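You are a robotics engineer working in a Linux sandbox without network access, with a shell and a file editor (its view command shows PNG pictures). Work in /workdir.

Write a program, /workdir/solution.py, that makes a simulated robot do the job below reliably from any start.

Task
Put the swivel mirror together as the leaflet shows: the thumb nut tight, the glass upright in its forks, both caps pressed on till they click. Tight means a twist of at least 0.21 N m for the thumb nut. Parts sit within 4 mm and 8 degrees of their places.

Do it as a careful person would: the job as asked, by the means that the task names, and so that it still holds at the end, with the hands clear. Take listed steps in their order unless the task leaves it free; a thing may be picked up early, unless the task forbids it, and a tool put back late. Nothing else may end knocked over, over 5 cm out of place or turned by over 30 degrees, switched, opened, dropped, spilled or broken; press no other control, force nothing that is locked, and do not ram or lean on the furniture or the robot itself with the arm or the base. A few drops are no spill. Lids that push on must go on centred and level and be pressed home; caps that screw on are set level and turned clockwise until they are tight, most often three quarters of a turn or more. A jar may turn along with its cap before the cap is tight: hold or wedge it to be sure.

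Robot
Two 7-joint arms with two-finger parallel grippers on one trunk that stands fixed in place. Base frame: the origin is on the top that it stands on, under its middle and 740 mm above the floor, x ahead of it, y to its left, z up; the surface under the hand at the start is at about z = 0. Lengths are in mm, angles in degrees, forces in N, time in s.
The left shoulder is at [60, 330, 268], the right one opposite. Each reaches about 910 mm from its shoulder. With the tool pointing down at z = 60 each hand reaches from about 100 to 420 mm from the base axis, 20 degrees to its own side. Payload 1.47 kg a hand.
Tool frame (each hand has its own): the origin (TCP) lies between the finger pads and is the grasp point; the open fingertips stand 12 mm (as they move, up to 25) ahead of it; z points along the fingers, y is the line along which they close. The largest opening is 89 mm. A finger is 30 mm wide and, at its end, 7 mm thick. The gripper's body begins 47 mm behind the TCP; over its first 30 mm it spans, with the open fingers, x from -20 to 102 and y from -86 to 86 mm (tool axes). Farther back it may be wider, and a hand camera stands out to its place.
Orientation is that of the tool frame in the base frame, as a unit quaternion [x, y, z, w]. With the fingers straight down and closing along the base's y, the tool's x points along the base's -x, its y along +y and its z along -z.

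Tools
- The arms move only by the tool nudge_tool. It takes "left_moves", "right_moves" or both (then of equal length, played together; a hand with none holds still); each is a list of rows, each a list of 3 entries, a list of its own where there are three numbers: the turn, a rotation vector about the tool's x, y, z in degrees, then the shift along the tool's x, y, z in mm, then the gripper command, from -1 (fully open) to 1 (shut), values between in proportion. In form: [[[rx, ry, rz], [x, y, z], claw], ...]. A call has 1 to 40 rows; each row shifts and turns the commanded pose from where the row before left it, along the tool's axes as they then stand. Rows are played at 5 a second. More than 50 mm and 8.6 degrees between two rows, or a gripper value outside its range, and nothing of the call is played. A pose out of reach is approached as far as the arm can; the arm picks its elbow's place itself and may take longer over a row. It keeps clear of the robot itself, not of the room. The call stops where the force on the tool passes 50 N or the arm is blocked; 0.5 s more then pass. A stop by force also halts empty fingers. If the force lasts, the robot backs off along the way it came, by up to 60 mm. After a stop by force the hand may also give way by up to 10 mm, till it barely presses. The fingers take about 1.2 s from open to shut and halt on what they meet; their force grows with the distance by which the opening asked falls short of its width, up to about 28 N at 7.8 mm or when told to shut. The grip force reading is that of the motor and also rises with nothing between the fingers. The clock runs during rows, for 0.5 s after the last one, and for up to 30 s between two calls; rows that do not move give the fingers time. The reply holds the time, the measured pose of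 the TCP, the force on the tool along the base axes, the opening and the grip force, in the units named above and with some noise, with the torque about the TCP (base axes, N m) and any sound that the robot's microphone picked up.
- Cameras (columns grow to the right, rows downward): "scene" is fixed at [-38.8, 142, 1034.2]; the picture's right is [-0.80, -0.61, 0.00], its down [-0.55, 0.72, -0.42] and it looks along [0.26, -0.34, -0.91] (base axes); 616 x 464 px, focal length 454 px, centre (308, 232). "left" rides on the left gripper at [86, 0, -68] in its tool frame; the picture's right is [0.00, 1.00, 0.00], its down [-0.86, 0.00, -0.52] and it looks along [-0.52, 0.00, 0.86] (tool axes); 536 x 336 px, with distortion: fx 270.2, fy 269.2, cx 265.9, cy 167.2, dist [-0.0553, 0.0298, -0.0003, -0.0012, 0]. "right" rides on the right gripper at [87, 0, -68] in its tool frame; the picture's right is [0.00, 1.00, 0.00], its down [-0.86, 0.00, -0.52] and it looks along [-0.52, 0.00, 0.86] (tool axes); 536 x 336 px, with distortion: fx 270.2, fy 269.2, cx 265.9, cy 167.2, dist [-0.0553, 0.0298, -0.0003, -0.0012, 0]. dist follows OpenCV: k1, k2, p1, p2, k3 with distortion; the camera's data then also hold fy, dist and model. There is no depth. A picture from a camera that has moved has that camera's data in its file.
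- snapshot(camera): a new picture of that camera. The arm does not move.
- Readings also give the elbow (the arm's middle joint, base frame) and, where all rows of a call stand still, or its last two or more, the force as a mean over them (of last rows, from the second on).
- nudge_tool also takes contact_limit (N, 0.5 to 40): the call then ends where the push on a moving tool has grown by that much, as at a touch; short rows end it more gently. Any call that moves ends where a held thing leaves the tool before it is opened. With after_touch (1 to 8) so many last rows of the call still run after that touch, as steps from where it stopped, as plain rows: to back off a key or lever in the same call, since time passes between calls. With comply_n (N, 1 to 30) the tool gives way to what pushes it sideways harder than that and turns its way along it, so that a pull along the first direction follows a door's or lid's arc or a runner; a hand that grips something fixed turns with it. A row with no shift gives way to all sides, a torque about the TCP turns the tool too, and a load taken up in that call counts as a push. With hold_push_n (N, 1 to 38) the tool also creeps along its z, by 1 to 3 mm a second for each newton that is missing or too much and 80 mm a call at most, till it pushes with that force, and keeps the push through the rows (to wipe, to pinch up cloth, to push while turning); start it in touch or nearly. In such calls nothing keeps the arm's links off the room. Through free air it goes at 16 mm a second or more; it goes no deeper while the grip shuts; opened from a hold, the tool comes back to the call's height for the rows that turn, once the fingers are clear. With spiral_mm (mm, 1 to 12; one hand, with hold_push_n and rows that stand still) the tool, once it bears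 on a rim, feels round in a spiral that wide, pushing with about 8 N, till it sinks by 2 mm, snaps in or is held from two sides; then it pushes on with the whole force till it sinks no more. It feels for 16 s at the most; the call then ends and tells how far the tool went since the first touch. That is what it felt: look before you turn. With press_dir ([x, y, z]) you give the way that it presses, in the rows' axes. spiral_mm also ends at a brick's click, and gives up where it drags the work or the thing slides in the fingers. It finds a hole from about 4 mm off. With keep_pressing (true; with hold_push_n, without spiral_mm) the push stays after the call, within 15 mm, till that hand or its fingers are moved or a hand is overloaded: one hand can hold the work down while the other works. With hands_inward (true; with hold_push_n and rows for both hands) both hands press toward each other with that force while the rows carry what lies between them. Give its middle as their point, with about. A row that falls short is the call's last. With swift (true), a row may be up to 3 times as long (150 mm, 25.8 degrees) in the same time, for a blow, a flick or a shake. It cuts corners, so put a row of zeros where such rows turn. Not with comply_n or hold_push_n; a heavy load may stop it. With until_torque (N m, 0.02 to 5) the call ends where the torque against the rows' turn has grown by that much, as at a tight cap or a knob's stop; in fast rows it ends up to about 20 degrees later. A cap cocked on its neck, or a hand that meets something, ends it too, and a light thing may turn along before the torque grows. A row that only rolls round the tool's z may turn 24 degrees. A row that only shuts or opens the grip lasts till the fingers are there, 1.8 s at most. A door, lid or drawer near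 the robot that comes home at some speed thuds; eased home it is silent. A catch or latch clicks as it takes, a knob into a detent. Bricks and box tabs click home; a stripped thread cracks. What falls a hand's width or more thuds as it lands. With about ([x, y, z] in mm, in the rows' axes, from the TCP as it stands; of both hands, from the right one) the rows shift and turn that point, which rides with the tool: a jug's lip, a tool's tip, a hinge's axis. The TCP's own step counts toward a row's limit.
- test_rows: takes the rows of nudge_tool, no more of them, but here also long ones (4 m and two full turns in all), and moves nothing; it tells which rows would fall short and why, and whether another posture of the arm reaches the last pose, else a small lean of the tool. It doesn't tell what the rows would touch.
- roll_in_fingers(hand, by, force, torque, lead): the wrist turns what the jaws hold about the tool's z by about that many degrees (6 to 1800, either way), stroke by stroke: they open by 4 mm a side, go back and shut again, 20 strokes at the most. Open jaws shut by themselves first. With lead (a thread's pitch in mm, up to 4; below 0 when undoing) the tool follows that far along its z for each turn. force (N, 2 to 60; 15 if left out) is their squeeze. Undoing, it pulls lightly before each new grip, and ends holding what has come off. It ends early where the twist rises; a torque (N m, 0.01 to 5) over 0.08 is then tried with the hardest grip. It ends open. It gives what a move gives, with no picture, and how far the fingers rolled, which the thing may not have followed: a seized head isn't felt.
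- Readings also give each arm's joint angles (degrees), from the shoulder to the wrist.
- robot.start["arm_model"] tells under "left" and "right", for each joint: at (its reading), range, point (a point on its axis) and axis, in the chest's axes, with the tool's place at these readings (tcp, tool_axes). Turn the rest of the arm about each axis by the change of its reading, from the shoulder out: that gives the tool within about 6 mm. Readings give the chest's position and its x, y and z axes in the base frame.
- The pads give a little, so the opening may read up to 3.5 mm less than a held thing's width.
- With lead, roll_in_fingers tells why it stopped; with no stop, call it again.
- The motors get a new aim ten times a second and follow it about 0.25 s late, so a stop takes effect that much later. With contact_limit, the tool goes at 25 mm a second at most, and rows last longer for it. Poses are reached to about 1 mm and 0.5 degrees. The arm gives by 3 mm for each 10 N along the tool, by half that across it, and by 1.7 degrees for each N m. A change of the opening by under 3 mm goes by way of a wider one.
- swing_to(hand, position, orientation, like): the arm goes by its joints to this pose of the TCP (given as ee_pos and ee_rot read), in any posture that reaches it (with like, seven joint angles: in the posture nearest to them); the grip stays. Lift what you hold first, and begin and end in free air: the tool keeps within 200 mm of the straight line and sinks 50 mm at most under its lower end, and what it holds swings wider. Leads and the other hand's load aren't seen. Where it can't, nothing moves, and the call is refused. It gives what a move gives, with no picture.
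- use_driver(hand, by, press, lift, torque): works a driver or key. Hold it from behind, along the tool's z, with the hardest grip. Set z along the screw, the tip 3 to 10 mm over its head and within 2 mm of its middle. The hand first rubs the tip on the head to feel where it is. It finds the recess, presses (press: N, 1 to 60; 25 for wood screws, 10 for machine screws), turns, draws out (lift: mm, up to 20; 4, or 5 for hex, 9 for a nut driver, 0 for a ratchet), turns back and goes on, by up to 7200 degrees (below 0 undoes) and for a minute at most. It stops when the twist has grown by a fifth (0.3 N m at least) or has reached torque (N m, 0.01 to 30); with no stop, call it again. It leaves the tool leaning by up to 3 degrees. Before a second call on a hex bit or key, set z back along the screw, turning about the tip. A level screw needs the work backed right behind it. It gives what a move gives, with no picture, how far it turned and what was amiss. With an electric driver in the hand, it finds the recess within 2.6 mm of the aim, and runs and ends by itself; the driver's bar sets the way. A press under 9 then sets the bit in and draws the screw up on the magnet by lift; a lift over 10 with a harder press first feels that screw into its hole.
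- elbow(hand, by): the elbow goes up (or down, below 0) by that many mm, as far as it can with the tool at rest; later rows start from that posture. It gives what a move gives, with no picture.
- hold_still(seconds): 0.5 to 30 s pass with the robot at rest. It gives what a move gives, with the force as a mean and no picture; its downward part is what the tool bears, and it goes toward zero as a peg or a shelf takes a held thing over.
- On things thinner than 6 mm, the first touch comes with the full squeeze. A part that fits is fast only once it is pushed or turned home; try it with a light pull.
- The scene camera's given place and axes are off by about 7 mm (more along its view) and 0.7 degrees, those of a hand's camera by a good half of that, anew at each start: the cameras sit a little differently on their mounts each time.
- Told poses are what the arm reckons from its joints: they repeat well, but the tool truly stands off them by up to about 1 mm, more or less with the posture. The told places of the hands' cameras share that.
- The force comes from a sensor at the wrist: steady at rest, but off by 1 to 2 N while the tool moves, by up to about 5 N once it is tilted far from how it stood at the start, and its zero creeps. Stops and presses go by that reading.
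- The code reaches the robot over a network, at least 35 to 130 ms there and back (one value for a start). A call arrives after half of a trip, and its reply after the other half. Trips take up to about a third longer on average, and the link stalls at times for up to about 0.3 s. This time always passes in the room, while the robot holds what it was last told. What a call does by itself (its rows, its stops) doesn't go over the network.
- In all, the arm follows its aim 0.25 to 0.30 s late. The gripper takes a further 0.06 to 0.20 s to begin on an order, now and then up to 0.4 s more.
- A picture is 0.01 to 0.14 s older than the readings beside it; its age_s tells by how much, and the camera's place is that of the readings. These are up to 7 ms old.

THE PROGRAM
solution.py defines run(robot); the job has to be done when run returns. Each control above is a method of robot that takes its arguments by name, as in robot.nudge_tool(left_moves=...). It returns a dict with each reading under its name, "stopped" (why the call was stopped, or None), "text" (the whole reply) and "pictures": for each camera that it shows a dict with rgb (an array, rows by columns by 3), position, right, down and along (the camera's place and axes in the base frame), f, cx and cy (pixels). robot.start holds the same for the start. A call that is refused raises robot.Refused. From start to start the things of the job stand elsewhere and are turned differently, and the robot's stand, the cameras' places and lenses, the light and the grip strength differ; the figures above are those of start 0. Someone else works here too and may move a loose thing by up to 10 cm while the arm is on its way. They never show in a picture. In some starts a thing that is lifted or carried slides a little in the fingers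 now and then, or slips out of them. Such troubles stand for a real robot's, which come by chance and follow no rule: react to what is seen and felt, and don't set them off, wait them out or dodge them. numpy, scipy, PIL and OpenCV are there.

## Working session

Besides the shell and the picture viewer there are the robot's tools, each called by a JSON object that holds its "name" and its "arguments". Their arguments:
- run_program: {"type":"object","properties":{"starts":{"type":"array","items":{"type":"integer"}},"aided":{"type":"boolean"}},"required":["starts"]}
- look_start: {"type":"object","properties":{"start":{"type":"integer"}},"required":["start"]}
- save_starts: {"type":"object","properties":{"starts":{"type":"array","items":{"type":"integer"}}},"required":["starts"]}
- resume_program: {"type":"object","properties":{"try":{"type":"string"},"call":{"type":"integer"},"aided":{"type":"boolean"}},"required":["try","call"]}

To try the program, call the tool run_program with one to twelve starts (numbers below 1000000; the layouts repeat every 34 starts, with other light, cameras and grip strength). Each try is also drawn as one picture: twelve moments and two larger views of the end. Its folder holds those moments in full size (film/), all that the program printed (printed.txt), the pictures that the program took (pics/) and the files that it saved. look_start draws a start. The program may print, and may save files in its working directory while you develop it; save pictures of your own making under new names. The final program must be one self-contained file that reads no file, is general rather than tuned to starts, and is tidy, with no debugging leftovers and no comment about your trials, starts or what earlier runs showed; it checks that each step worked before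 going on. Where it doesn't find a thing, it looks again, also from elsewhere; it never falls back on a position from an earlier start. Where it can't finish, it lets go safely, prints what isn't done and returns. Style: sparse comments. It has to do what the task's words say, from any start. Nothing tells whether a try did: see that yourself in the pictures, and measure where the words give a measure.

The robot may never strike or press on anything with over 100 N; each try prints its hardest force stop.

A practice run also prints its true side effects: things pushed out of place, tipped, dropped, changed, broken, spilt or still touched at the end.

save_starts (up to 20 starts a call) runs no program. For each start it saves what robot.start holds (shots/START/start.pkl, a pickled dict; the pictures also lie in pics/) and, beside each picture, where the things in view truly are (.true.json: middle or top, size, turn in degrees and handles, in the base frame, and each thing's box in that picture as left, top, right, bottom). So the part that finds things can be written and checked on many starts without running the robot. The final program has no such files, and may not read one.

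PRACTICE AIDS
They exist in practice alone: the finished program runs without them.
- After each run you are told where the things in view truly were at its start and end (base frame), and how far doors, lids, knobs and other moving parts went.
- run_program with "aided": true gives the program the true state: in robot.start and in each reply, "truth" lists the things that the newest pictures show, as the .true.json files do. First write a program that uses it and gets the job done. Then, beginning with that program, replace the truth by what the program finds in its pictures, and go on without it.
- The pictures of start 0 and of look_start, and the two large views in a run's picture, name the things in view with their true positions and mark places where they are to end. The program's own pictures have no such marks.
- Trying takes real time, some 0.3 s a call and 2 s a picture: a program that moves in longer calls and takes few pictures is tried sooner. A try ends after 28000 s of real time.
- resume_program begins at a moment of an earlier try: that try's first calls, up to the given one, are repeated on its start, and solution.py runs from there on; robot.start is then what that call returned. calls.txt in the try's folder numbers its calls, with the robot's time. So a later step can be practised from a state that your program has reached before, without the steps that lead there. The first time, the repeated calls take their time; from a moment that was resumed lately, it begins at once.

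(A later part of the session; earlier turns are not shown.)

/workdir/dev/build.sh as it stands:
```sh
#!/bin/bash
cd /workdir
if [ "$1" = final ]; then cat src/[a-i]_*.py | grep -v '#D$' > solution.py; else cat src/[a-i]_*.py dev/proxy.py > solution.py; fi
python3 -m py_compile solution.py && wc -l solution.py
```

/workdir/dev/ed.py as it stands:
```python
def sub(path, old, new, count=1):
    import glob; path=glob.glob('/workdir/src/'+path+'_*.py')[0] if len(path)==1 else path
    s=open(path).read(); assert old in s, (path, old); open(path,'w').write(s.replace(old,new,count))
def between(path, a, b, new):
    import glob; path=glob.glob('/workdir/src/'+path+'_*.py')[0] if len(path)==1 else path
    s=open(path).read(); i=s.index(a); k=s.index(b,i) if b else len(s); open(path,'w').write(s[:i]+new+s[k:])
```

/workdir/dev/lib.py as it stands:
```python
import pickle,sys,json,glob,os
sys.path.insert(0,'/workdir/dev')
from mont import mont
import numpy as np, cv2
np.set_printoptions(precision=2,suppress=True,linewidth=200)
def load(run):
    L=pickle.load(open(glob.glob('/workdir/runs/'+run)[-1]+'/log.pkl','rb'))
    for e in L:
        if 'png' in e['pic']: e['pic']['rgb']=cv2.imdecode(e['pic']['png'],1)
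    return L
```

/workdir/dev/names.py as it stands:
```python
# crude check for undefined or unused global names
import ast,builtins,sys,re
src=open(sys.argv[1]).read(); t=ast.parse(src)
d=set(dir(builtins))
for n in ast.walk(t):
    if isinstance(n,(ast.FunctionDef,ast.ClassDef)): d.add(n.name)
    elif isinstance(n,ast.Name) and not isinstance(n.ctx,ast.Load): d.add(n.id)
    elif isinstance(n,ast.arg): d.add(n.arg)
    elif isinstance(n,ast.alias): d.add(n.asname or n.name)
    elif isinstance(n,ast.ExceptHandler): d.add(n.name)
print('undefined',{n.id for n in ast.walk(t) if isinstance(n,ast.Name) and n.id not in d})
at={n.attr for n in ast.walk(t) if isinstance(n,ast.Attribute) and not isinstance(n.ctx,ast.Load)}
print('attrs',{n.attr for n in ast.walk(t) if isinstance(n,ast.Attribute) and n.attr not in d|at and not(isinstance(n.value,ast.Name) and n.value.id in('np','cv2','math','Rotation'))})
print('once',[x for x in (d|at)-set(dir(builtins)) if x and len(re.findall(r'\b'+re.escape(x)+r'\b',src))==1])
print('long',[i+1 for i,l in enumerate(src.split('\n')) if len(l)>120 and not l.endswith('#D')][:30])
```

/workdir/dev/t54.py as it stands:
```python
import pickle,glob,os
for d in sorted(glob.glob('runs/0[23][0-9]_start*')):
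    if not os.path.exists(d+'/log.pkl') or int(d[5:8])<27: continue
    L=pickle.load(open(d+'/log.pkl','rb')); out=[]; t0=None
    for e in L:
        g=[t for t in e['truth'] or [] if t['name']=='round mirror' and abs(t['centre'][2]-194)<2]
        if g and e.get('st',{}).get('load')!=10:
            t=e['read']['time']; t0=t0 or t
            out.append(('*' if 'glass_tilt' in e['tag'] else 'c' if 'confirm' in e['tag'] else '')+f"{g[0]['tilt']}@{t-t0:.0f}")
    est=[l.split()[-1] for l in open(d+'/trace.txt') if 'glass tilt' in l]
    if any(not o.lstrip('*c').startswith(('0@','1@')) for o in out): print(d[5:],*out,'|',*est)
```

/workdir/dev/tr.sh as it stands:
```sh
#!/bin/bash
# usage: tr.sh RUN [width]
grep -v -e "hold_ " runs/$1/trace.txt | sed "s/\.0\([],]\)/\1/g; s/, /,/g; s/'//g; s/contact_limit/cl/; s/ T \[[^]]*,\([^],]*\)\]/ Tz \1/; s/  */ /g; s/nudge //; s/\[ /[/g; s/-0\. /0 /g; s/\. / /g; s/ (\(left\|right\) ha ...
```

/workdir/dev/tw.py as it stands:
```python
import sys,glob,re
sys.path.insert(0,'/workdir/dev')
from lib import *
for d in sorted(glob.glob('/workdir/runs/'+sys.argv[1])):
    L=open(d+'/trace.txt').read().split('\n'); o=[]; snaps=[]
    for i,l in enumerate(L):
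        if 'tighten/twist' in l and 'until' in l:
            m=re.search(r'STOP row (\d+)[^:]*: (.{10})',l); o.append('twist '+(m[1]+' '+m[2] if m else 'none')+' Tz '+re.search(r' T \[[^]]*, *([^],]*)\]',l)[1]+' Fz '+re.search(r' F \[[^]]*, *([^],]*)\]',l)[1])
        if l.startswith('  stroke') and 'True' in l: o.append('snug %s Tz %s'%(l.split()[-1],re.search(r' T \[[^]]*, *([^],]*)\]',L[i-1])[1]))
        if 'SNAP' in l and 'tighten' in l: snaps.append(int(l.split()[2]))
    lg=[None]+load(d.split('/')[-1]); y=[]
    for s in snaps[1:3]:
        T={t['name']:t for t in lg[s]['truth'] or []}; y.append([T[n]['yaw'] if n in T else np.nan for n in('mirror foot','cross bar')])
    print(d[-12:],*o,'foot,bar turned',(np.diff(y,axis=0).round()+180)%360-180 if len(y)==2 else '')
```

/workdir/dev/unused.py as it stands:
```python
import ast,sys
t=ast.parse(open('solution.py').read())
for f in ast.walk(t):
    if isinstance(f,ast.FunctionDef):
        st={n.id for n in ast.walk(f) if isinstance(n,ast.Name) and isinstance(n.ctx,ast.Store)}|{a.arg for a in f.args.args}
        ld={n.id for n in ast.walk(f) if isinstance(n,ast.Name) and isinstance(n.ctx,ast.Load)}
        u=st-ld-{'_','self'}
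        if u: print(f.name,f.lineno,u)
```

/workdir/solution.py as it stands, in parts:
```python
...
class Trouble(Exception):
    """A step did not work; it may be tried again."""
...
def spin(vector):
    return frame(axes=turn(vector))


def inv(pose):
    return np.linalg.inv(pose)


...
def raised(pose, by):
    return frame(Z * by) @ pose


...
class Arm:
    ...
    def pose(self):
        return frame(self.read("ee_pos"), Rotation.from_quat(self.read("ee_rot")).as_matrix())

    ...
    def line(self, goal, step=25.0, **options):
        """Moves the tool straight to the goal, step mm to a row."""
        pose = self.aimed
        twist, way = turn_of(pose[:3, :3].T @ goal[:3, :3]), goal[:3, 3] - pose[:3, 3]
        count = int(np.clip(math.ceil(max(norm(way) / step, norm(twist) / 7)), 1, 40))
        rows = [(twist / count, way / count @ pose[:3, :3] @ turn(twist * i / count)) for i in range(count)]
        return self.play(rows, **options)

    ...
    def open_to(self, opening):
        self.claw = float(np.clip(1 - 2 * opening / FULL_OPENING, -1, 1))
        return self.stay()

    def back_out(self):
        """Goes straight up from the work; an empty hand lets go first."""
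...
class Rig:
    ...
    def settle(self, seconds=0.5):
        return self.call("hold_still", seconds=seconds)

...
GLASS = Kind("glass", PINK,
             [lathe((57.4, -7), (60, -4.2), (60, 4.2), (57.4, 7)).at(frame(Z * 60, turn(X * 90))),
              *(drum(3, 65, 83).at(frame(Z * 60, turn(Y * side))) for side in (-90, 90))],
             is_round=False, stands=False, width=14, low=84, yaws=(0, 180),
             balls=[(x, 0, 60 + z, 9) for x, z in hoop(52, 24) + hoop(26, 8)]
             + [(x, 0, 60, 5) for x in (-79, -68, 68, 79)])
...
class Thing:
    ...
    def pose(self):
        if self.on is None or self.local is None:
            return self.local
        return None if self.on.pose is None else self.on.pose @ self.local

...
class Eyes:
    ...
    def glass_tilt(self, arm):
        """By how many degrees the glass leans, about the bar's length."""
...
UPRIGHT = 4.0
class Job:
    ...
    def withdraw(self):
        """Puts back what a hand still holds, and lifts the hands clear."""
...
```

{"name": "run_program", "arguments": {"starts": [272,273,274,275,276,277,278,279,280,281], "aided": true}}

```text
start 272: the program ran to its end; ended at 776 s after 433 calls; force stops 0; side effects: none; picture: runs/036_start272/film.png
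truly, at the start (base frame, mm): mirror foot middle [203.0, -139.0, 62.0], turned -161.0 degrees; trinket dish middle [308.0, 195.0, 9.0], turned 119.0 degrees; stem sleeve middle [77.0, -95.0, 30.0], turned 19.0 degrees; cross bar middle [378.0, -71.0, 8.0], turned -124.0 degrees; fork post middle [207.0, -341.0, 61.0], turned -97.0 degrees; round mirror middle [347.0, -440.0, 64.0], turned -83.0 degrees; thumb nut middle [190.0, 263.0, 8.0], turned 33.0 degrees; post cap middle [205.0, -263.0, 11.0], turned 102.0 degrees; post cap middle [415.0, -367.0, 11.0], turned -47.0 degrees; mirror holder middle [348.0, -440.0, 15.0], turned -83.0 degrees; leaflet middle [604.0, -66.0, 133.0], turned -86.0 degrees; clipboard middle [580.0, -630.0, 9.0], turned -96.0 degrees; post holder middle [203.0, -373.0, 9.0], turned -97.0 degrees
truly, at the end (base frame, mm): mirror foot middle [202.0, -139.0, 62.0], turned -165.0 degrees; trinket dish middle [203.0, -139.0, 27.0], turned 28.0 degrees; stem sleeve middle [203.0, -138.0, 66.0], turned -30.0 degrees; cross bar middle [202.0, -138.0, 104.0], turned -145.0 degrees; fork post middle [263.0, -95.0, 154.0], turned 35.0 degrees; fork post middle [142.0, -181.0, 154.0], turned 35.0 degrees; round mirror middle [202.0, -139.0, 194.0], turned 35.0 degrees; thumb nut middle [202.0, -139.0, 119.0], turned 48.0 degrees; post cap middle [142.0, -181.0, 214.0], turned 100.0 degrees; post cap middle [263.0, -95.0, 214.0], turned 14.0 degrees; post holder middle [203.0, -373.0, 9.0], turned -97.0 degrees
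the cap is not where it was
The mirror is put together.

start 273: the program ran to its end; ended at 766 s after 458 calls; force stops 0; side effects: none; picture: runs/036_start273/film.png
truly, at the start (base frame, mm): mirror foot middle [470.0, -102.0, 62.0], turned 56.0 degrees; trinket dish middle [255.0, -143.0, 9.0], turned 87.0 degrees; stem sleeve middle [145.0, -207.0, 30.0], turned 164.0 degrees; cross bar middle [293.0, 34.0, 8.0], turned 67.0 degrees; fork post middle [657.0, 30.0, 61.0], turned -31.0 degrees; fork post middle [712.0, -3.0, 61.0], turned -31.0 degrees; round mirror middle [612.0, 135.0, 64.0], turned 9.0 degrees; thumb nut middle [103.0, 43.0, 8.0], turned -14.0 degrees; post cap middle [870.0, -37.0, 11.0], turned 178.0 degrees; post cap middle [591.0, -170.0, 11.0], turned -58.0 degrees; leaflet middle [425.0, 320.0, 133.0], turned -5.0 degrees; mirror holder middle [613.0, 135.0, 15.0], turned 9.0 degrees; post holder middle [685.0, 13.0, 9.0], turned -31.0 degrees
truly, at the end (base frame, mm): mirror foot middle [470.0, -102.0, 62.0], turned 56.0 degrees; trinket dish middle [470.0, -102.0, 27.0], turned 98.0 degrees; stem sleeve middle [470.0, -102.0, 66.0], turned 3.0 degrees; cross bar middle [470.0, -101.0, 104.0], turned 19.0 degrees; fork post middle [400.0, -126.0, 154.0], turned 19.0 degrees; fork post middle [540.0, -77.0, 154.0], turned 19.0 degrees; round mirror middle [470.0, -101.0, 194.0], turned 19.0 degrees; thumb nut middle [470.0, -102.0, 119.0], turned 7.0 degrees; post cap middle [540.0, -77.0, 214.0], turned 176.0 degrees; post cap middle [400.0, -126.0, 214.0], turned 123.0 degrees; leaflet middle [425.0, 320.0, 133.0], turned -5.0 degrees; mirror holder middle [613.0, 135.0, 15.0], turned 9.0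 degrees; post holder middle [684.0, 14.0, 9.0], turned -31.0 degrees
The mirror is put together.

start 274: the program ran to its end; ended at 702 s after 400 calls; force stops 0; side effects: none; picture: runs/036_start274/film.png
truly, at the start (base frame, mm): mirror foot middle [451.0, 134.0, 62.0], turned 77.0 degrees; trinket dish middle [190.0, 199.0, 9.0], turned -153.0 degrees; stem sleeve middle [369.0, 340.0, 30.0], turned 60.0 degrees; cross bar middle [462.0, 366.0, 8.0], turned 90.0 degrees; fork post middle [260.0, 54.0, 61.0], turned -115.0 degrees; fork post middle [232.0, -3.0, 61.0], turned -115.0 degrees; round mirror middle [480.0, -65.0, 64.0], turned -62.0 degrees; thumb nut middle [318.0, 147.0, 8.0], turned 46.0 degrees; post cap middle [297.0, -321.0, 11.0], turned 141.0 degrees; leaflet middle [655.0, 147.0, 133.0], turned -86.0 degrees; mirror holder middle [480.0, -66.0, 15.0], turned -62.0 degrees; post holder middle [246.0, 26.0, 9.0], turned -115.0 degrees
truly, at the end (base frame, mm): mirror foot middle [442.0, 132.0, 62.0], turned 72.0 degrees; trinket dish middle [442.0, 133.0, 27.0], turned 35.0 degrees; stem sleeve middle [442.0, 133.0, 66.0], turned 19.0 degrees; cross bar middle [443.0, 133.0, 104.0], turned -65.0 degrees; fork post middle [412.0, 200.0, 154.0], turned -66.0 degrees; fork post middle [473.0, 65.0, 154.0], turned -65.0 degrees; round mirror middle [443.0, 132.0, 194.0], turned -66.0 degrees; thumb nut middle [442.0, 132.0, 119.0], turned -159.0 degrees; post cap middle [473.0, 65.0, 214.0], turned 173.0 degrees; post cap middle [412.0, 200.0, 214.0], turned -35.0 degrees; leaflet middle [655.0, 147.0, 133.0], turned -86.0 degrees; mirror holder middle [480.0, -65.0, 15.0], turned -62.0 degrees; post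 holder middle [246.0, 26.0, 9.0], turned -115.0 degrees
The mirror is put together.

start 275: the program ran to its end; ended at 739 s after 429 calls; force stops 0; side effects: none; picture: runs/036_start275/film.png
truly, at the start (base frame, mm): mirror foot middle [421.0, -253.0, 62.0], turned 114.0 degrees; trinket dish middle [312.0, -3.0, 9.0], turned 87.0 degrees; stem sleeve middle [186.0, -16.0, 30.0], turned -100.0 degrees; fork post middle [198.0, -323.0, 61.0], turned -85.0 degrees; fork post middle [204.0, -387.0, 61.0], turned -85.0 degrees; round mirror middle [391.0, -470.0, 64.0], turned -89.0 degrees; thumb nut middle [458.0, 62.0, 8.0], turned 145.0 degrees; post cap middle [258.0, -252.0, 11.0], turned -132.0 degrees; post cap middle [301.0, -461.0, 11.0], turned -20.0 degrees; leaflet middle [674.0, -207.0, 133.0], turned -94.0 degrees
truly, at the end (base frame, mm): mirror foot middle [422.0, -255.0, 62.0], turned 112.0 degrees; trinket dish middle [422.0, -255.0, 27.0], turned 82.0 degrees; stem sleeve middle [422.0, -256.0, 66.0], turned -83.0 degrees; cross bar middle [422.0, -255.0, 104.0], turned 178.0 degrees; fork post middle [495.0, -257.0, 154.0], turned -1.0 degrees; fork post middle [348.0, -253.0, 154.0], turned -2.0 degrees; round mirror middle [422.0, -255.0, 194.0], turned -2.0 degrees; thumb nut middle [422.0, -255.0, 119.0], turned -5.0 degrees; post cap middle [348.0, -253.0, 214.0], turned 87.0 degrees; post cap middle [496.0, -257.0, 214.0], turned 12.0 degrees; leaflet middle [674.0, -207.0, 133.0], turned -94.0 degrees; mirror holder middle [390.0, -470.0, 15.0], turned -89.0 degrees; post holder middle [201.0, -355.0, 9.0], turned -85.0 degrees
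the thumb nut slipped out of the right hand
The mirror is put together.

start 276: the program ran to its end; ended at 881 s after 509 calls; force stops 0; side effects: none; picture: runs/036_start276/film.png
truly, at the start (base frame, mm): mirror foot middle [315.0, -275.0, 62.0], turned 43.0 degrees; trinket dish middle [207.0, -86.0, 9.0], turned -2.0 degrees; stem sleeve middle [192.0, -184.0, 30.0], turned 135.0 degrees; cross bar middle [281.0, 88.0, 8.0], turned 129.0 degrees; fork post middle [180.0, -338.0, 61.0], turned -91.0 degrees; fork post middle [179.0, -402.0, 61.0], turned -91.0 degrees; round mirror middle [380.0, -492.0, 64.0], turned -90.0 degrees; thumb nut middle [9.0, 94.0, 8.0], turned -60.0 degrees; post cap middle [211.0, -519.0, 11.0], turned -11.0 degrees; post cap middle [97.0, -437.0, 11.0], turned 158.0 degrees; leaflet middle [553.0, -337.0, 133.0], turned -100.0 degrees
truly, at the end (base frame, mm): mirror foot middle [305.0, -281.0, 62.0], turned 36.0 degrees; trinket dish middle [305.0, -282.0, 27.0], turned -3.0 degrees; stem sleeve middle [306.0, -281.0, 66.0], turned 137.0 degrees; cross bar middle [306.0, -282.0, 104.0], turned 153.0 degrees; fork post middle [241.0, -247.0, 154.0], turned -27.0 degrees; fork post middle [372.0, -316.0, 154.0], turned 153.0 degrees; round mirror middle [306.0, -281.0, 194.0], turned -28.0 degrees; thumb nut middle [305.0, -281.0, 119.0], turned -27.0 degrees; post cap middle [240.0, -247.0, 214.0], turned -169.0 degrees; post cap middle [372.0, -316.0, 214.0], turned -155.0 degrees; leaflet middle [553.0, -337.0, 133.0], turned -100.0 degrees; post holder middle [179.0, -369.0, 9.0], turned -91.0 degrees; mirror holder middle [379.0, -492.0, 15.0], turned -90.0 degrees
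The mirror is put together.

start 277: the program ran to its end; ended at 724 s after 438 calls; force stops 0; side effects: none; picture: runs/036_start277/film.png
truly, at the start (base frame, mm): mirror foot middle [364.0, 112.0, 62.0], turned 176.0 degrees; trinket dish middle [347.0, 501.0, 9.0], turned 177.0 degrees; stem sleeve middle [465.0, 161.0, 30.0], turned -3.0 degrees; cross bar middle [283.0, 357.0, 8.0], turned 20.0 degrees; fork post middle [204.0, 73.0, 61.0], turned -117.0 degrees; fork post middle [175.0, 16.0, 61.0], turned -117.0 degrees; round mirror middle [447.0, -67.0, 64.0], turned -86.0 degrees; thumb nut middle [303.0, 234.0, 8.0], turned 29.0 degrees; post cap middle [244.0, 139.0, 11.0], turned -80.0 degrees; post cap middle [415.0, -274.0, 11.0], turned 173.0 degrees; mirror holder middle [447.0, -68.0, 15.0], turned -86.0 degrees; leaflet middle [616.0, 115.0, 133.0], turned -97.0 degrees; post holder middle [189.0, 45.0, 9.0], turned -117.0 degrees; clipboard middle [630.0, -380.0, 9.0], turned -96.0 degrees
truly, at the end (base frame, mm): mirror foot middle [365.0, 110.0, 62.0], turned 175.0 degrees; trinket dish middle [366.0, 109.0, 27.0], turned 9.0 degrees; stem sleeve middle [366.0, 110.0, 66.0], turned 3.0 degrees; cross bar middle [366.0, 110.0, 104.0], turned -102.0 degrees; fork post middle [381.0, 183.0, 154.0], turned -102.0 degrees; fork post middle [351.0, 38.0, 154.0], turned -102.0 degrees; round mirror middle [365.0, 110.0, 194.0], turned -101.0 degrees; thumb nut middle [365.0, 110.0, 119.0], turned 131.0 degrees; post cap middle [381.0, 183.0, 214.0], turned -64.0 degrees; post cap middle [351.0, 38.0, 214.0], turned 62.0 degrees; leaflet middle [616.0, 115.0, 133.0], turned -97.0 degrees; mirror holder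 middle [446.0, -67.0, 15.0], turned -86.0 degrees; post holder middle [189.0, 45.0, 9.0], turned -117.0 degrees
The mirror is put together.

start 278: the program ran to its end; ended at 917 s after 489 calls; force stops 0; side effects: none; picture: runs/036_start278/film.png
truly, at the start (base frame, mm): mirror foot middle [342.0, -298.0, 62.0], turned 87.0 degrees; trinket dish middle [283.0, -58.0, 9.0], turned -21.0 degrees; stem sleeve middle [397.0, 231.0, 30.0], turned -106.0 degrees; cross bar middle [271.0, 116.0, 8.0], turned -157.0 degrees; fork post middle [155.0, -281.0, 61.0], turned -84.0 degrees; fork post middle [161.0, -345.0, 61.0], turned -84.0 degrees; round mirror middle [366.0, -481.0, 64.0], turned -71.0 degrees; thumb nut middle [415.0, -42.0, 8.0], turned 175.0 degrees; post cap middle [409.0, -593.0, 11.0], turned -177.0 degrees; post cap middle [255.0, -480.0, 11.0], turned 109.0 degrees; leaflet middle [665.0, -193.0, 133.0], turned -88.0 degrees; mirror holder middle [367.0, -481.0, 15.0], turned -71.0 degrees
truly, at the end (base frame, mm): mirror foot middle [339.0, -295.0, 62.0], turned 83.0 degrees; trinket dish middle [339.0, -296.0, 27.0], turned -21.0 degrees; stem sleeve middle [339.0, -296.0, 66.0], turned -161.0 degrees; cross bar middle [338.0, -295.0, 104.0], turned 95.0 degrees; fork post middle [332.0, -221.0, 154.0], turned -84.0 degrees; fork post middle [345.0, -369.0, 154.0], turned -85.0 degrees; round mirror middle [339.0, -295.0, 194.0], turned 95.0 degrees; thumb nut middle [339.0, -295.0, 119.0], turned -86.0 degrees; post cap middle [332.0, -221.0, 214.0], turned -28.0 degrees; post cap middle [345.0, -369.0, 214.0], turned 54.0 degrees; post holder middle [158.0, -313.0, 9.0], turned -84.0 degrees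; mirror holder middle [366.0, -481.0, 15.0], turned -71.0 degrees; leaflet middle [665.0, -193.0, 133.0], turned -88.0 degrees
the cross bar is not where it was
the cross bar slipped out of the right hand
the thumb nut didn't take the thread
The mirror is put together.

start 279: the program ran to its end; ended at 822 s after 489 calls; force stops 0; side effects: none; picture: runs/036_start279/film.png
truly, at the start (base frame, mm): mirror foot middle [450.0, 21.0, 62.0], turned -92.0 degrees; trinket dish middle [495.0, -167.0, 9.0], turned 123.0 degrees; stem sleeve middle [260.0, -21.0, 30.0], turned 55.0 degrees; cross bar middle [234.0, 101.0, 8.0], turned -27.0 degrees; fork post middle [633.0, -106.0, 61.0], turned 15.0 degrees; fork post middle [694.0, -90.0, 61.0], turned 15.0 degrees; round mirror middle [824.0, 19.0, 64.0], turned 10.0 degrees; thumb nut middle [301.0, -137.0, 8.0], turned -84.0 degrees; post cap middle [568.0, -5.0, 11.0], turned -169.0 degrees; post cap middle [677.0, 22.0, 11.0], turned 34.0 degrees; leaflet middle [587.0, 311.0, 133.0], turned 1.0 degrees; post holder middle [664.0, -98.0, 9.0], turned 15.0 degrees
truly, at the end (base frame, mm): mirror foot middle [452.0, 18.0, 62.0], turned -97.0 degrees; trinket dish middle [452.0, 18.0, 27.0], turned 16.0 degrees; stem sleeve middle [452.0, 18.0, 66.0], turned 38.0 degrees; cross bar middle [453.0, 19.0, 104.0], turned -125.0 degrees; fork post middle [411.0, -42.0, 154.0], turned -125.0 degrees; fork post middle [495.0, 80.0, 154.0], turned 55.0 degrees; round mirror middle [452.0, 18.0, 194.0], turned 56.0 degrees; thumb nut middle [452.0, 18.0, 119.0], turned 71.0 degrees; post cap middle [495.0, 80.0, 214.0], turned -165.0 degrees; post cap middle [411.0, -43.0,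 214.0], turned -64.0 degrees; leaflet middle [587.0, 311.0, 133.0], turned 1.0 degrees; post holder middle [663.0, -98.0, 9.0], turned 15.0 degrees
the dish slipped out of the right hand
the left arm took another posture
the cross bar is not where it was
the post doesn't go in
The mirror is put together.

start 280: the program ran to its end; ended at 815 s after 471 calls; force stops 0; side effects: none; picture: runs/036_start280/film.png
truly, at the start (base frame, mm): mirror foot middle [192.0, -99.0, 62.0], turned 70.0 degrees; trinket dish middle [391.0, -47.0, 9.0], turned -131.0 degrees; stem sleeve middle [345.0, 192.0, 30.0], turned 128.0 degrees; cross bar middle [178.0, 148.0, 8.0], turned -51.0 degrees; fork post middle [288.0, -313.0, 61.0], turned -88.0 degrees; fork post middle [290.0, -377.0, 61.0], turned -88.0 degrees; round mirror middle [439.0, -340.0, 64.0], turned -82.0 degrees; thumb nut middle [417.0, 305.0, 8.0], turned 118.0 degrees; post cap middle [377.0, -409.0, 11.0], turned -154.0 degrees; leaflet middle [621.0, -80.0, 133.0], turned -95.0 degrees; mirror holder middle [439.0, -341.0, 15.0], turned -82.0 degrees; post holder middle [289.0, -345.0, 9.0], turned -88.0 degrees
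truly, at the end (base frame, mm): mirror foot middle [192.0, -99.0, 62.0], turned 70.0 degrees; trinket dish middle [192.0, -99.0, 27.0], turned -146.0 degrees; stem sleeve middle [192.0, -99.0, 66.0], turned 127.0 degrees; cross bar middle [192.0, -99.0, 104.0], turned -81.0 degrees; fork post middle [204.0, -172.0, 154.0], turned -80.0 degrees; fork post middle [180.0, -26.0, 154.0], turned -81.0 degrees; round mirror middle [192.0, -100.0, 194.0], turned 100.0 degrees; thumb nut middle [192.0, -99.0, 119.0], turned -176.0 degrees; post cap middle [180.0, -26.0, 214.0], turned -46.0 degrees; post cap middle [204.0, -172.0, 214.0], turned -175.0 degrees; leaflet middle [621.0, -80.0, 133.0], turned -95.0 degrees; mirror holder middle [438.0, -341.0, 15.0], turned -82.0 degrees; post holder middle [288.0, -345.0, 9.0], turned -88.0 degrees
the glass doesn't stay upright
The mirror is put together.

start 281: the program ran to its end; ended at 721 s after 440 calls; force stops 0; side effects: none; picture: runs/036_start281/film.png
truly, at the start (base frame, mm): mirror foot middle [254.0, 254.0, 62.0], turned 37.0 degrees; trinket dish middle [186.0, 600.0, 9.0], turned 4.0 degrees; stem sleeve middle [431.0, 367.0, 30.0], turned 149.0 degrees; cross bar middle [342.0, 520.0, 8.0], turned 87.0 degrees; fork post middle [298.0, 72.0, 61.0], turned -96.0 degrees; fork post middle [292.0, 8.0, 61.0], turned -96.0 degrees; round mirror middle [455.0, -53.0, 64.0], turned -64.0 degrees; thumb nut middle [183.0, 466.0, 8.0], turned -50.0 degrees; post cap middle [312.0, -273.0, 11.0], turned -66.0 degrees; post cap middle [374.0, 18.0, 11.0], turned -7.0 degrees; mirror holder middle [456.0, -53.0, 15.0], turned -64.0 degrees; leaflet middle [657.0, 114.0, 133.0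], turned -90.0 degrees; post holder middle [295.0, 40.0, 9.0], turned -96.0 degrees; clipboard middle [630.0, -280.0, 9.0], turned -96.0 degrees
truly, at the end (base frame, mm): mirror foot middle [253.0, 259.0, 62.0], turned 31.0 degrees; trinket dish middle [253.0, 260.0, 27.0], turned 121.0 degrees; stem sleeve middle [253.0, 259.0, 66.0], turned -4.0 degrees; cross bar middle [253.0, 259.0, 104.0], turned -86.0 degrees; fork post middle [248.0, 333.0, 154.0], turned -86.0 degrees; fork post middle [259.0, 185.0, 154.0], turned -86.0 degrees; round mirror middle [253.0, 260.0, 194.0], turned -86.0 degrees; thumb nut middle [253.0, 259.0, 119.0], turned 13.0 degrees; post cap middle [248.0, 333.0, 214.0], turned 90.0 degrees; post cap middle [259.0, 185.0, 214.0], turned -51.0 degrees; post holder middle [295.0, 40.0, 9.0], turned -96.0 degrees; clipboard middle [630.0, -280.0, 9.0], turned -96.0 degrees
the dish slipped out of the left hand
The mirror is put together.
```

```bash
cd /workdir && dev/build.sh final; for d in runs/036_*; do echo "$d: $(grep 'heard:.*snap' $d/trace.txt | awk '{print $5, $6, $7}' | tr '\n' ' ') home:$(grep -c press_home $d/trace.txt)"; done; sed -i 's/<27/<36/' dev/t54.py; python3 dev/t54.py | sed 's/ [0-9]*@[0-9]*//g'; OMP_NUM_THREADS=1 python3 dev/tw.py "036_*"
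```

```text
2165 solution.py
runs/036_start272: press/push/stay {'hold_push_n': 15, press/push/stay {'hold_push_n': 15,  home:0
runs/036_start273: press/push/stay {'hold_push_n': 11, lower/rise/line {'contact_limit': 3}  home:0
runs/036_start274: press/push/stay {'hold_push_n': 15, press_home/rise/line {'contact_limit': 3}  home:5
runs/036_start275: press/push/stay {'hold_push_n': 15, press/push/stay {'hold_push_n': 15,  home:0
runs/036_start276: press_home/rise/line {'contact_limit': 3} lower/rise/line {'contact_limit': 3}  home:5
runs/036_start277: press/push/stay {'hold_push_n': 15, press/push/stay {'hold_push_n': 11,  home:0
runs/036_start278: press/push/stay {'hold_push_n': 15, press/push/stay {'hold_push_n': 15,  home:0
runs/036_start279: press/push/stay {'hold_push_n': 11, press/push/stay {'hold_push_n': 15,  home:0
runs/036_start280: press/push/stay {'hold_push_n': 15, press/push/stay {'hold_push_n': 11,  home:0
runs/036_start281: press/push/stay {'hold_push_n': 15, press/push/stay {'hold_push_n': 15,  home:0
036_start272 c1@0 *1@15 c9@75 c9@165 *9@173 *1@200 | -0.97 9.36 0.67
036_start273 c0@0 *0@20 c10@78 c9@165 *9@174 *9@200 *0@226 | -0.06 -8.44 9.10 -0.14
036_start274 c0@0 *0@8 c10@60 c9@121 *9@156 *4@183 | 0.47 -9.35 2.84
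036_start275 c0@0 *0@8 c10@58 c9@119 *9@131 *0@157 | -0.20 8.88 0.36
036_start276 c3@0 *3@14 c10@71 c9@183 *9@192 *9@218 *1@244 | 1.41 8.70 -8.90 1.29
036_start277 c9@0 *9@18 *6@51 *4@76 c9@133 c10@179 *10@188 *0@213 | -9.17 5.44 1.46 9.25 -0.51
036_start278 c3@0 *3@15 c9@72 c9@123 *9@138 *1@166 | 1.39 8.76 0.80
036_start279 c0@0 *0@15 c9@59 c9@110 *9@124 *10@150 *0@175 | 0.27 9.22 9.65 -0.50
036_start280 c0@0 *0@21 c9@76 c10@124 *10@139 *4@166 *10@192 *6@219 *9@246 *0@276 | 0.37 9.36 4.15 -9.47 -5.73 -9.21 -0.23
036_start281 c1@0 *1@14 c9@66 c9@114 *9@125 *4@151 *1@177 | 0.40 -9.11 -4.15 -1.47
036_start272 snug 112.20 Tz -0.12 twist 11 the torque Tz -0.05 Fz 0.1 foot,bar turned [[-4. -5.]]
036_start273 snug 112.29 Tz -0.1 twist 11 the torque Tz -0.01 Fz 0.0 foot,bar turned [[ 0. -1.]]
036_start274 snug 112.30 Tz -0.07 twist 4 the torque Tz -0.03 Fz 0.4 foot,bar turned [[-1.  0.]]
036_start275 snug 111.99 Tz -0.13 twist 12 the torque Tz -0.14 Fz -0.2 foot,bar turned [[ 0. -1.]]
036_start276 snug 112.25 Tz -0.14 twist 9 the torque Tz -0.08 Fz 0.0 foot,bar turned [[1. 0.]]
036_start277 snug 112.31 Tz -0.09 twist 10 the torque Tz -0.04 Fz -0.6 foot,bar turned [[-1. -2.]]
036_start278 snug 112.30 Tz -0.12 twist none Tz 0.22 Fz 8.0 snug 112.09 Tz -0.15 twist 3 the torque Tz -0.13 Fz -0.5 foot,bar turned [[1. 0.]]
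036_start279 snug 112.29 Tz -0.09 twist 7 the torque Tz -0.09 Fz -0.3 foot,bar turned [[-1. -1.]]
036_start280 snug 112.32 Tz -0.02 twist 11 the torque Tz -0.1 Fz 1.0 foot,bar turned [[ 0. -1.]]
036_start281 snug 112.16 Tz -0.14 twist 11 the torque Tz -0.01 Fz 0.3 foot,bar turned [[-6. -6.]]
```

```bash
cd /workdir && dev/tr.sh 036_start280 150 | awk '/DONE press the cap/{n++} n>=2' | grep -v "open_to/stay.*op [2-7]" | head -75
```

```text
DONE press the cap till it clicks
 make way right 59 [15 -5 0 103 0 82 0.] 103.89 True 123.67
#367 665/1165 swing r make_way/follow/swing dq 2 q [17,-6,-2,103,0,82,0] [494.9,-213.8,349.6] F [-0.3,0.2,-0.1] Tz 0.03 op 34.70 
#368 666/1167 swing l follow/swing/swing dq 0 q [30,-20,0,109,0,91,-4] [381,151.6,395.8] F [-0.6,0.8,0.5] Tz -0.01 op 69.40 
#369 669/1169 swing l follow/swing/swing dq 3 q [70,-6,3,112,0,74,-8] [193.5,-98.3,298.5] F [-0.5,1.1,0.3] Tz -0.01 op 69.40 
#373 SNAP 63 left persist/straighten/glass_tilt/look
 track foot 0.88 0.88 0.88 at [191.55 -100.44 0.22] -0.75 moved [-0.97 -1.37 0.34] 0.07 bare 0.00
 glass tilt 9.36
#374 680/1180 l persist/straighten/line {cl: 4} [191.3,-100.2,242.6] F [-0.2,0.8,0.3] Tz 0 op 69.40 
#381 688/1190 l straighten/open_to/stay [191.2,-100.1,242.5] F [-0.4,0.7,0.7] Tz -0.01 op 14.00 
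#382 689/1192 l persist/straighten/line [189.8,-100.9,242.7] F [-0.6,0.8,0.4] Tz -0.01 op 14.00 
#383 690/1195 l persist/straighten/line [188.1,-100.9,242.7] F [-0.3,0.5,1.2] Tz -0.03 op 14.00 
#384 690/1197 l persist/straighten/line [189.5,-101.2,242.6] F [-0.5,0.8,0.1] Tz -0.01 op 14.00 
#385 691/1199 l persist/straighten/line [191.3,-100.6,242.8] F [-0.5,0.9,0.7] Tz 0 op 14.00 
#386 692/1202 l straighten/open_to/stay [191.5,-100.6,242.7] F [-0.3,0.7,0.4] Tz -0.01 op 17.60 
#389 697/1210 l back_out/rise/line [191.8,-100.5,298.6] F [-0.2,0.7,0.7] Tz -0.01 op 70.60 
#392 SNAP 64 left persist/straighten/glass_tilt/look
 track foot 0.90 0.90 0.90 at [191.61 -100.04 0.19] -0.69 moved [0.06 0.4 -0.03] 0.07 bare 0.00
 glass tilt 4.15
#393 706/1221 l persist/straighten/line {cl: 4} [191.2,-100.8,243.1] F [-0.5,1.1,0.5] Tz -0.01 op 70.60 
#400 715/1233 l straighten/open_to/stay [191.4,-100.7,243] F [-0.3,0.5,0.4] Tz -0.01 op 14.00 
#401 715/1235 l persist/straighten/line [189.9,-101,243.2] F [-0.6,0.3,0.4] Tz -0.03 op 14.00 
#402 716/1237 l persist/straighten/line [188.6,-100.6,243.1] F [-0.3,0,0] Tz -0.03 op 14.00 
#403 717/1239 l persist/straighten/line [190.3,-100.9,243] F [-0.6,0.7,0.4] Tz -0.02 op 14.00 
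#404 718/1241 l persist/straighten/line [191.8,-100.8,243.2] F [-0.4,0.4,0.4] Tz -0.02 op 14.00 
#405 719/1244 l straighten/open_to/stay [191.3,-100.5,243.1] F [-0.4,0.4,0.2] Tz -0.01 op 17.60 
#408 724/1251 l back_out/rise/line [191.1,-100.7,299.3] F [-0.3,0.8,0.4] Tz -0.02 op 69.40 
#411 SNAP 65 left persist/straighten/glass_tilt/look
 track foot 0.89 0.90 0.90 at [191.38 -100.26 -0.06] -0.75 moved [-0.23 -0.22 -0.25] -0.06 bare 0.00
 glass tilt -9.47
#412 733/1262 l persist/straighten/line {cl: 4} [191.8,-100.4,242.7] F [-0.1,0.6,0.5] Tz -0.01 op 69.40 
#419 742/1273 l straighten/open_to/stay [191.8,-100.3,242.7] F [-0.6,0.2,0.6] Tz -0.03 op 14.00 
#420 742/1275 l persist/straighten/line [193.1,-100.4,242.6] F [-0.2,0.5,0.3] Tz -0.02 op 14.00 
#421 743/1277 l persist/straighten/line [195.5,-99.7,242.4] F [-0.4,0.1,0.6] Tz -0.01 op 14.00 
#422 744/1280 l persist/straighten/line [193.2,-100.6,242.4] F [-0.6,0.9,0.4] Tz -0.02 op 14.00 
#423 745/1282 l persist/straighten/line [191.6,-101.3,242.8] F [-0.3,0.7,0.4] Tz -0.02 op 14.00 
#424 746/1284 l straighten/open_to/stay [191.6,-101,242.9] F [-0.2,0.5,0.3] Tz -0.02 op 17.60 
#427 751/1291 l back_out/rise/line [191.5,-100.4,299.2] F [-0.4,0.9,0] Tz -0.02 op 69.40 
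#430 SNAP 66 left persist/straighten/glass_tilt/look
 track foot 0.90 0.90 0.90 at [191.76 -100.2 -0.07] -0.74 moved [0.38 0.06 -0.01] 0.01 bare 0.00
 glass tilt -5.73
#431 760/1300 l persist/straighten/line {cl: 4} [191.2,-100.4,242.8] F [-0.3,0.7,0.4] Tz -0.02 op 69.40 
#438 769/1309 l straighten/open_to/stay [191.2,-100.4,242.7] F [-0.1,0.7,0.5] Tz -0.01 op 14.00 
#439 770/1311 l persist/straighten/line [193.3,-100.2,242.7] F [-0.4,0.5,0.4] Tz -0.01 op 14.00 
#440 770/1314 l persist/straighten/line [194.9,-100.4,242.6] F [-0.4,1,0.3] Tz -0.01 op 14.00 
#441 771/1316 l persist/straighten/line [193.1,-100.3,242.5] F [0,0.3,0.4] Tz -0.01 op 14.00 
#442 772/1318 l persist/straighten/line [191.7,-100.1,242.7] F [-0.2,0.8,0.5] Tz -0.02 op 14.00 
#443 773/1320 l straighten/open_to/stay [191.8,-100.1,242.7] F [-0.4,0.9,0.4] Tz -0.01 op 17.60 
#446 778/1327 l back_out/rise/line [191.3,-100.3,299] F [-0.4,0.6,0.4] Tz -0.01 op 70.60 
#449 SNAP 67 left persist/straighten/glass_tilt/look
 track foot 0.91 0.92 0.92 at [191.38 -100.09 -0.07] -0.69 moved [-0.38 0.1 0 ] 0.05 bare 0.00
 glass tilt -9.21
#450 787/1335 l persist/straighten/line {cl: 4} [191.6,-100.6,242.2] F [-0.2,0.3,0.3] Tz -0.02 op 70.60 
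#457 796/1348 l straighten/open_to/stay [191.6,-100.6,242.2] F [-0.2,0.8,0.6] Tz -0.03 op 14.00 
#458 797/1349 l persist/straighten/line [193.2,-100.6,242.4] F [-0.9,0.9,1.3] Tz -0.01 op 14.00 
#459 797/1351 l persist/straighten/line [193.9,-99.9,242.4] F [-0.5,0.7,0.5] Tz -0.01 op 14.00 
#460 798/1353 l persist/straighten/line [193.1,-100.5,242.6] F [-0.6,1,0.3] Tz -0.01 op 14.00 
#461 799/1355 l persist/straighten/line [191.5,-100.5,242.3] F [-0.5,0.8,0.5] Tz -0.02 op 14.00 
#462 800/1357 l straighten/open_to/stay [191.6,-100.5,242.3] F [-0.3,0.9,0.2] Tz -0.02 op 17.60 
#465 806/1361 l back_out/rise/line [191.5,-100.1,298.8] F [-0.1,0.4,0] Tz -0.02 op 69.40 
PRINT the glass doesnt stay upright
#466 807/1362 swing l travel/follow/swing dq 9 q [64,-6,9,112,1,74,-8] [191.3,-100.2,297.6] F [-0.2,0.7,0] Tz -0.02 op 69.40 
#470 SNAP 68 left persist/straighten/glass_tilt/look
 track foot 0.91 0.90 0.91 at [191.35 -100.13 0.34] -0.73 moved [-0.02 -0.03 0.41] -0.04 bare 0.00
 glass tilt -0.23
DONE see that the glass is still upright
#471 815/1370 swing l travel/follow/swing dq 1 q [63,-6,9,102,1,84,-8] [191.1,-99.8,357.4] F [-0.3,0.9,0.3] Tz -0.03 op 69.40 
PRINT The mirror is put together.
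real 1369.89
```

```bash
cd /workdir && python3 - <<'E'
import sys; sys.path.insert(0,'/workdir/dev')
from ed import sub, between
between('i',"        for attempt in range(5):\n            self.rig.settle(3)","    def withdraw(",'''        tilt = self.eyes.glass_tilt(arm)
        for beyond in (4, 3, 5, 4, 3):
            if abs(tilt) > UPRIGHT:
                self.pinch(arm, upright.pose, reach.grip, -math.copysign(beyond, tilt))
                tilt = self.eyes.glass_tilt(arm)
        if abs(tilt) > UPRIGHT:
            raise Trouble("the glass doesn't stay upright")

    def pinch(self, arm, upright, grip, beyond):
        arm.way_out = arm.pose[2, 3], 70
        if arm.line(upright @ grip, 5, contact_limit=4)["stopped"]:
            raise Trouble("the fingers met the glass")
        for opening in (*range(62, 20, -8), 0):
            arm.open_to(opening)
        # Its pins roll to one side of their slots; tipping it the other way makes them slip to the middle.
        pins, level = raised(upright, 60), arm.aimed
        for share in (0.5, 1, 0.5, 0):
            arm.line(pins @ spin(X * share * beyond) @ inv(pins) @ level)
        # It comes to rest between barely open fingers.
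        arm.open_to(GLASS.width + 3.5)
        self.rig.settle(1)
        arm.back_out()

''')
sub('h','''        """By how many degrees the glass leans, about the bar's length."""
''','''        """By how many degrees the glass leans, about the bar's length, once it has stopped swinging."""
        self.rig.settle(3)
''')
E
dev/build.sh final && python3 dev/names.py solution.py && python3 dev/unused.py; diff dev/final_032.py solution.py; cp solution.py dev/final_037.py
```

```text
2169 solution.py
undefined set()
attrs {'append', 'as_matrix', 'fromkeys', 'reshape', 'pop', 'reduce', 'search', 'add', 'T', 'svd', 'astype', 'tolist', 'eigh', 'Refused', 'snapshot', 'argmin', 'get', 'as_quat', 'join', 'insert', 'argmax', 'transpose', 'mean', 'as_rotvec', 'setter'}
once []
long []
634c634
<         self.clicks = 0
---
>         self.clicked = False
641c641
<         self.clicks += bool(re.search(r"heard:.*(snap|click)", self.state["text"]))
---
>         self.clicked |= bool(re.search(r"heard:.*(snap|click)", self.state["text"]))
1754c1754,1758
<         for sunk, tipped in product(np.arange(0, max(kind.height - kind.low - 5, 16), 3), (0, -10, 10)):
---
>         slides = product(np.arange(0, max(kind.height - kind.low - 5, 16), 3), (0, -10, 10))
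>         if kind is CAP:
>             # It is too light to tip, and the squeeze may work it upward.
>             slides = product(range(-14, 13, 2), [0])
>         for sunk, tipped in slides:
1757c1761
<             found.append((quality - sunk / 300 - abs(tipped) / 100, pose @ inv(arm.load_bias)))
---
>             found.append((quality - abs(sunk) / 300 - abs(tipped) / 100, pose @ inv(arm.load_bias)))
1796c1800,1801
<         """By how many degrees the glass leans, about the bar's length."""
---
>         """By how many degrees the glass leans, about the bar's length, once it has stopped swinging."""
>         self.rig.settle(3)
1825a1831,1832
>             if part.kind is CAP:
>                 self.steps.append(("press the cap till it clicks", partial(self.press_home, part)))
1882c1889
<         self.goal, self.misses = plan.seat, 0
---
>         self.goal, self.misses, self.rig.clicked = plan.seat, 0, False
2008a2016,2023
>     def press(self, arm):
>         """Presses harder and harder while something bears it; tells whether the cap has clicked."""
>         height = arm.pose[2, 3]
>         for force in (5, 8, 11, 15):
>             if not self.rig.clicked and arm.pose[2, 3] > height - 14:
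>                 arm.push(force, 5)
>         return self.rig.clicked
> 
2010d2024
<         clicks = self.rig.clicks
2012,2015c2026,2032
<             for force in (5, 8, 11, 15):
<                 if self.rig.clicks == clicks:
<                     arm.push(force, 5)
<             if self.rig.clicks > clicks:
---
>             if self.press(arm):
>                 return
>             self.eyes.follow_slide(arm, self.eyes.look(arm))
>             if arm.above(place) < -depth / 2:
>                 raise Trouble("the cap went down beside its place")
>             if arm.above(place) < depth / 2:
>                 # It sits askew, and lifting it would pull the post out.
2017c2034,2052
<         raise Trouble("the cap didn't click")
---
>         raise Trouble("the cap doesn't go on")
> 
>     def press_home(self, cap):
>         """A cap that hasn't clicked in the grip is pressed with the shut fingertips."""
>         if self.rig.clicked:
>             return
>         self.locate(self.table.foot)
>         tips = [frame(Z * (CAP.height + 8), aim(yaw, tilt)) @ frame(Z * -tip_reach(0))
>                 for yaw in CAP.yaws for tilt in CAP.tilts]
>         solids = self.table.solids(cap)
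>         options = [reach for arm in self.rig.arms for reach in reaches(arm, cap.pose, tips, PICK_LIFT, 0, solids)]
>         reach = min(options, key=lambda r: r.cost + lean(-r.grip[:3, 2]) / 3)
>         if not np.isfinite(reach.cost):
>             raise NoWay("the cap is out of reach")
>         self.reach_for(cap, reach)
>         reach.arm.rise(-12, 1.2, contact_limit=3)
>         if not self.press(reach.arm):
>             raise Trouble("the cap didn't click")
>         reach.arm.back_out()
2099,2117c2134,2155
<         for attempt in range(5):
<             self.rig.settle(3)
<             tilt = self.eyes.glass_tilt(arm)
<             if abs(tilt) < UPRIGHT:
<                 return
<             arm.way_out = arm.pose[2, 3], 70
<             if arm.line(upright.pose @ reach.grip, 5, contact_limit=4)["stopped"]:
<                 raise Trouble("the fingers met the glass")
<             for opening in (*range(62, 20, -8), 0):
<                 arm.open_to(opening)
<             # Its pins roll to one side of their slots; tipping it the other way makes them slip to the middle.
<             pins, pinch = raised(upright.pose, 60), arm.aimed
<             for angle in np.array([0.5, 1, 0.5, 0]) * (4, 3, 5)[attempt % 3] * -np.sign(tilt):
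<                 arm.line(pins @ spin(X * angle) @ inv(pins) @ pinch)
<             # It comes to rest between barely open fingers.
<             arm.open_to(GLASS.width + 3.5)
<             self.rig.settle(1)
<             arm.back_out()
<         raise Trouble("the glass doesn't stay upright")
---
>         tilt = self.eyes.glass_tilt(arm)
>         for beyond in (4, 3, 5, 4, 3):
>             if abs(tilt) > UPRIGHT:
>                 self.pinch(arm, upright.pose, reach.grip, -math.copysign(beyond, tilt))
>                 tilt = self.eyes.glass_tilt(arm)
>         if abs(tilt) > UPRIGHT:
>             raise Trouble("the glass doesn't stay upright")
> 
>     def pinch(self, arm, upright, grip, beyond):
>         arm.way_out = arm.pose[2, 3], 70
>         if arm.line(upright @ grip, 5, contact_limit=4)["stopped"]:
>             raise Trouble("the fingers met the glass")
>         for opening in (*range(62, 20, -8), 0):
>             arm.open_to(opening)
>         # Its pins roll to one side of their slots; tipping it the other way makes them slip to the middle.
>         pins, level = raised(upright, 60), arm.aimed
>         for share in (0.5, 1, 0.5, 0):
>             arm.line(pins @ spin(X * share * beyond) @ inv(pins) @ level)
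>         # It comes to rest between barely open fingers.
>         arm.open_to(GLASS.width + 3.5)
>         self.rig.settle(1)
>         arm.back_out()
```

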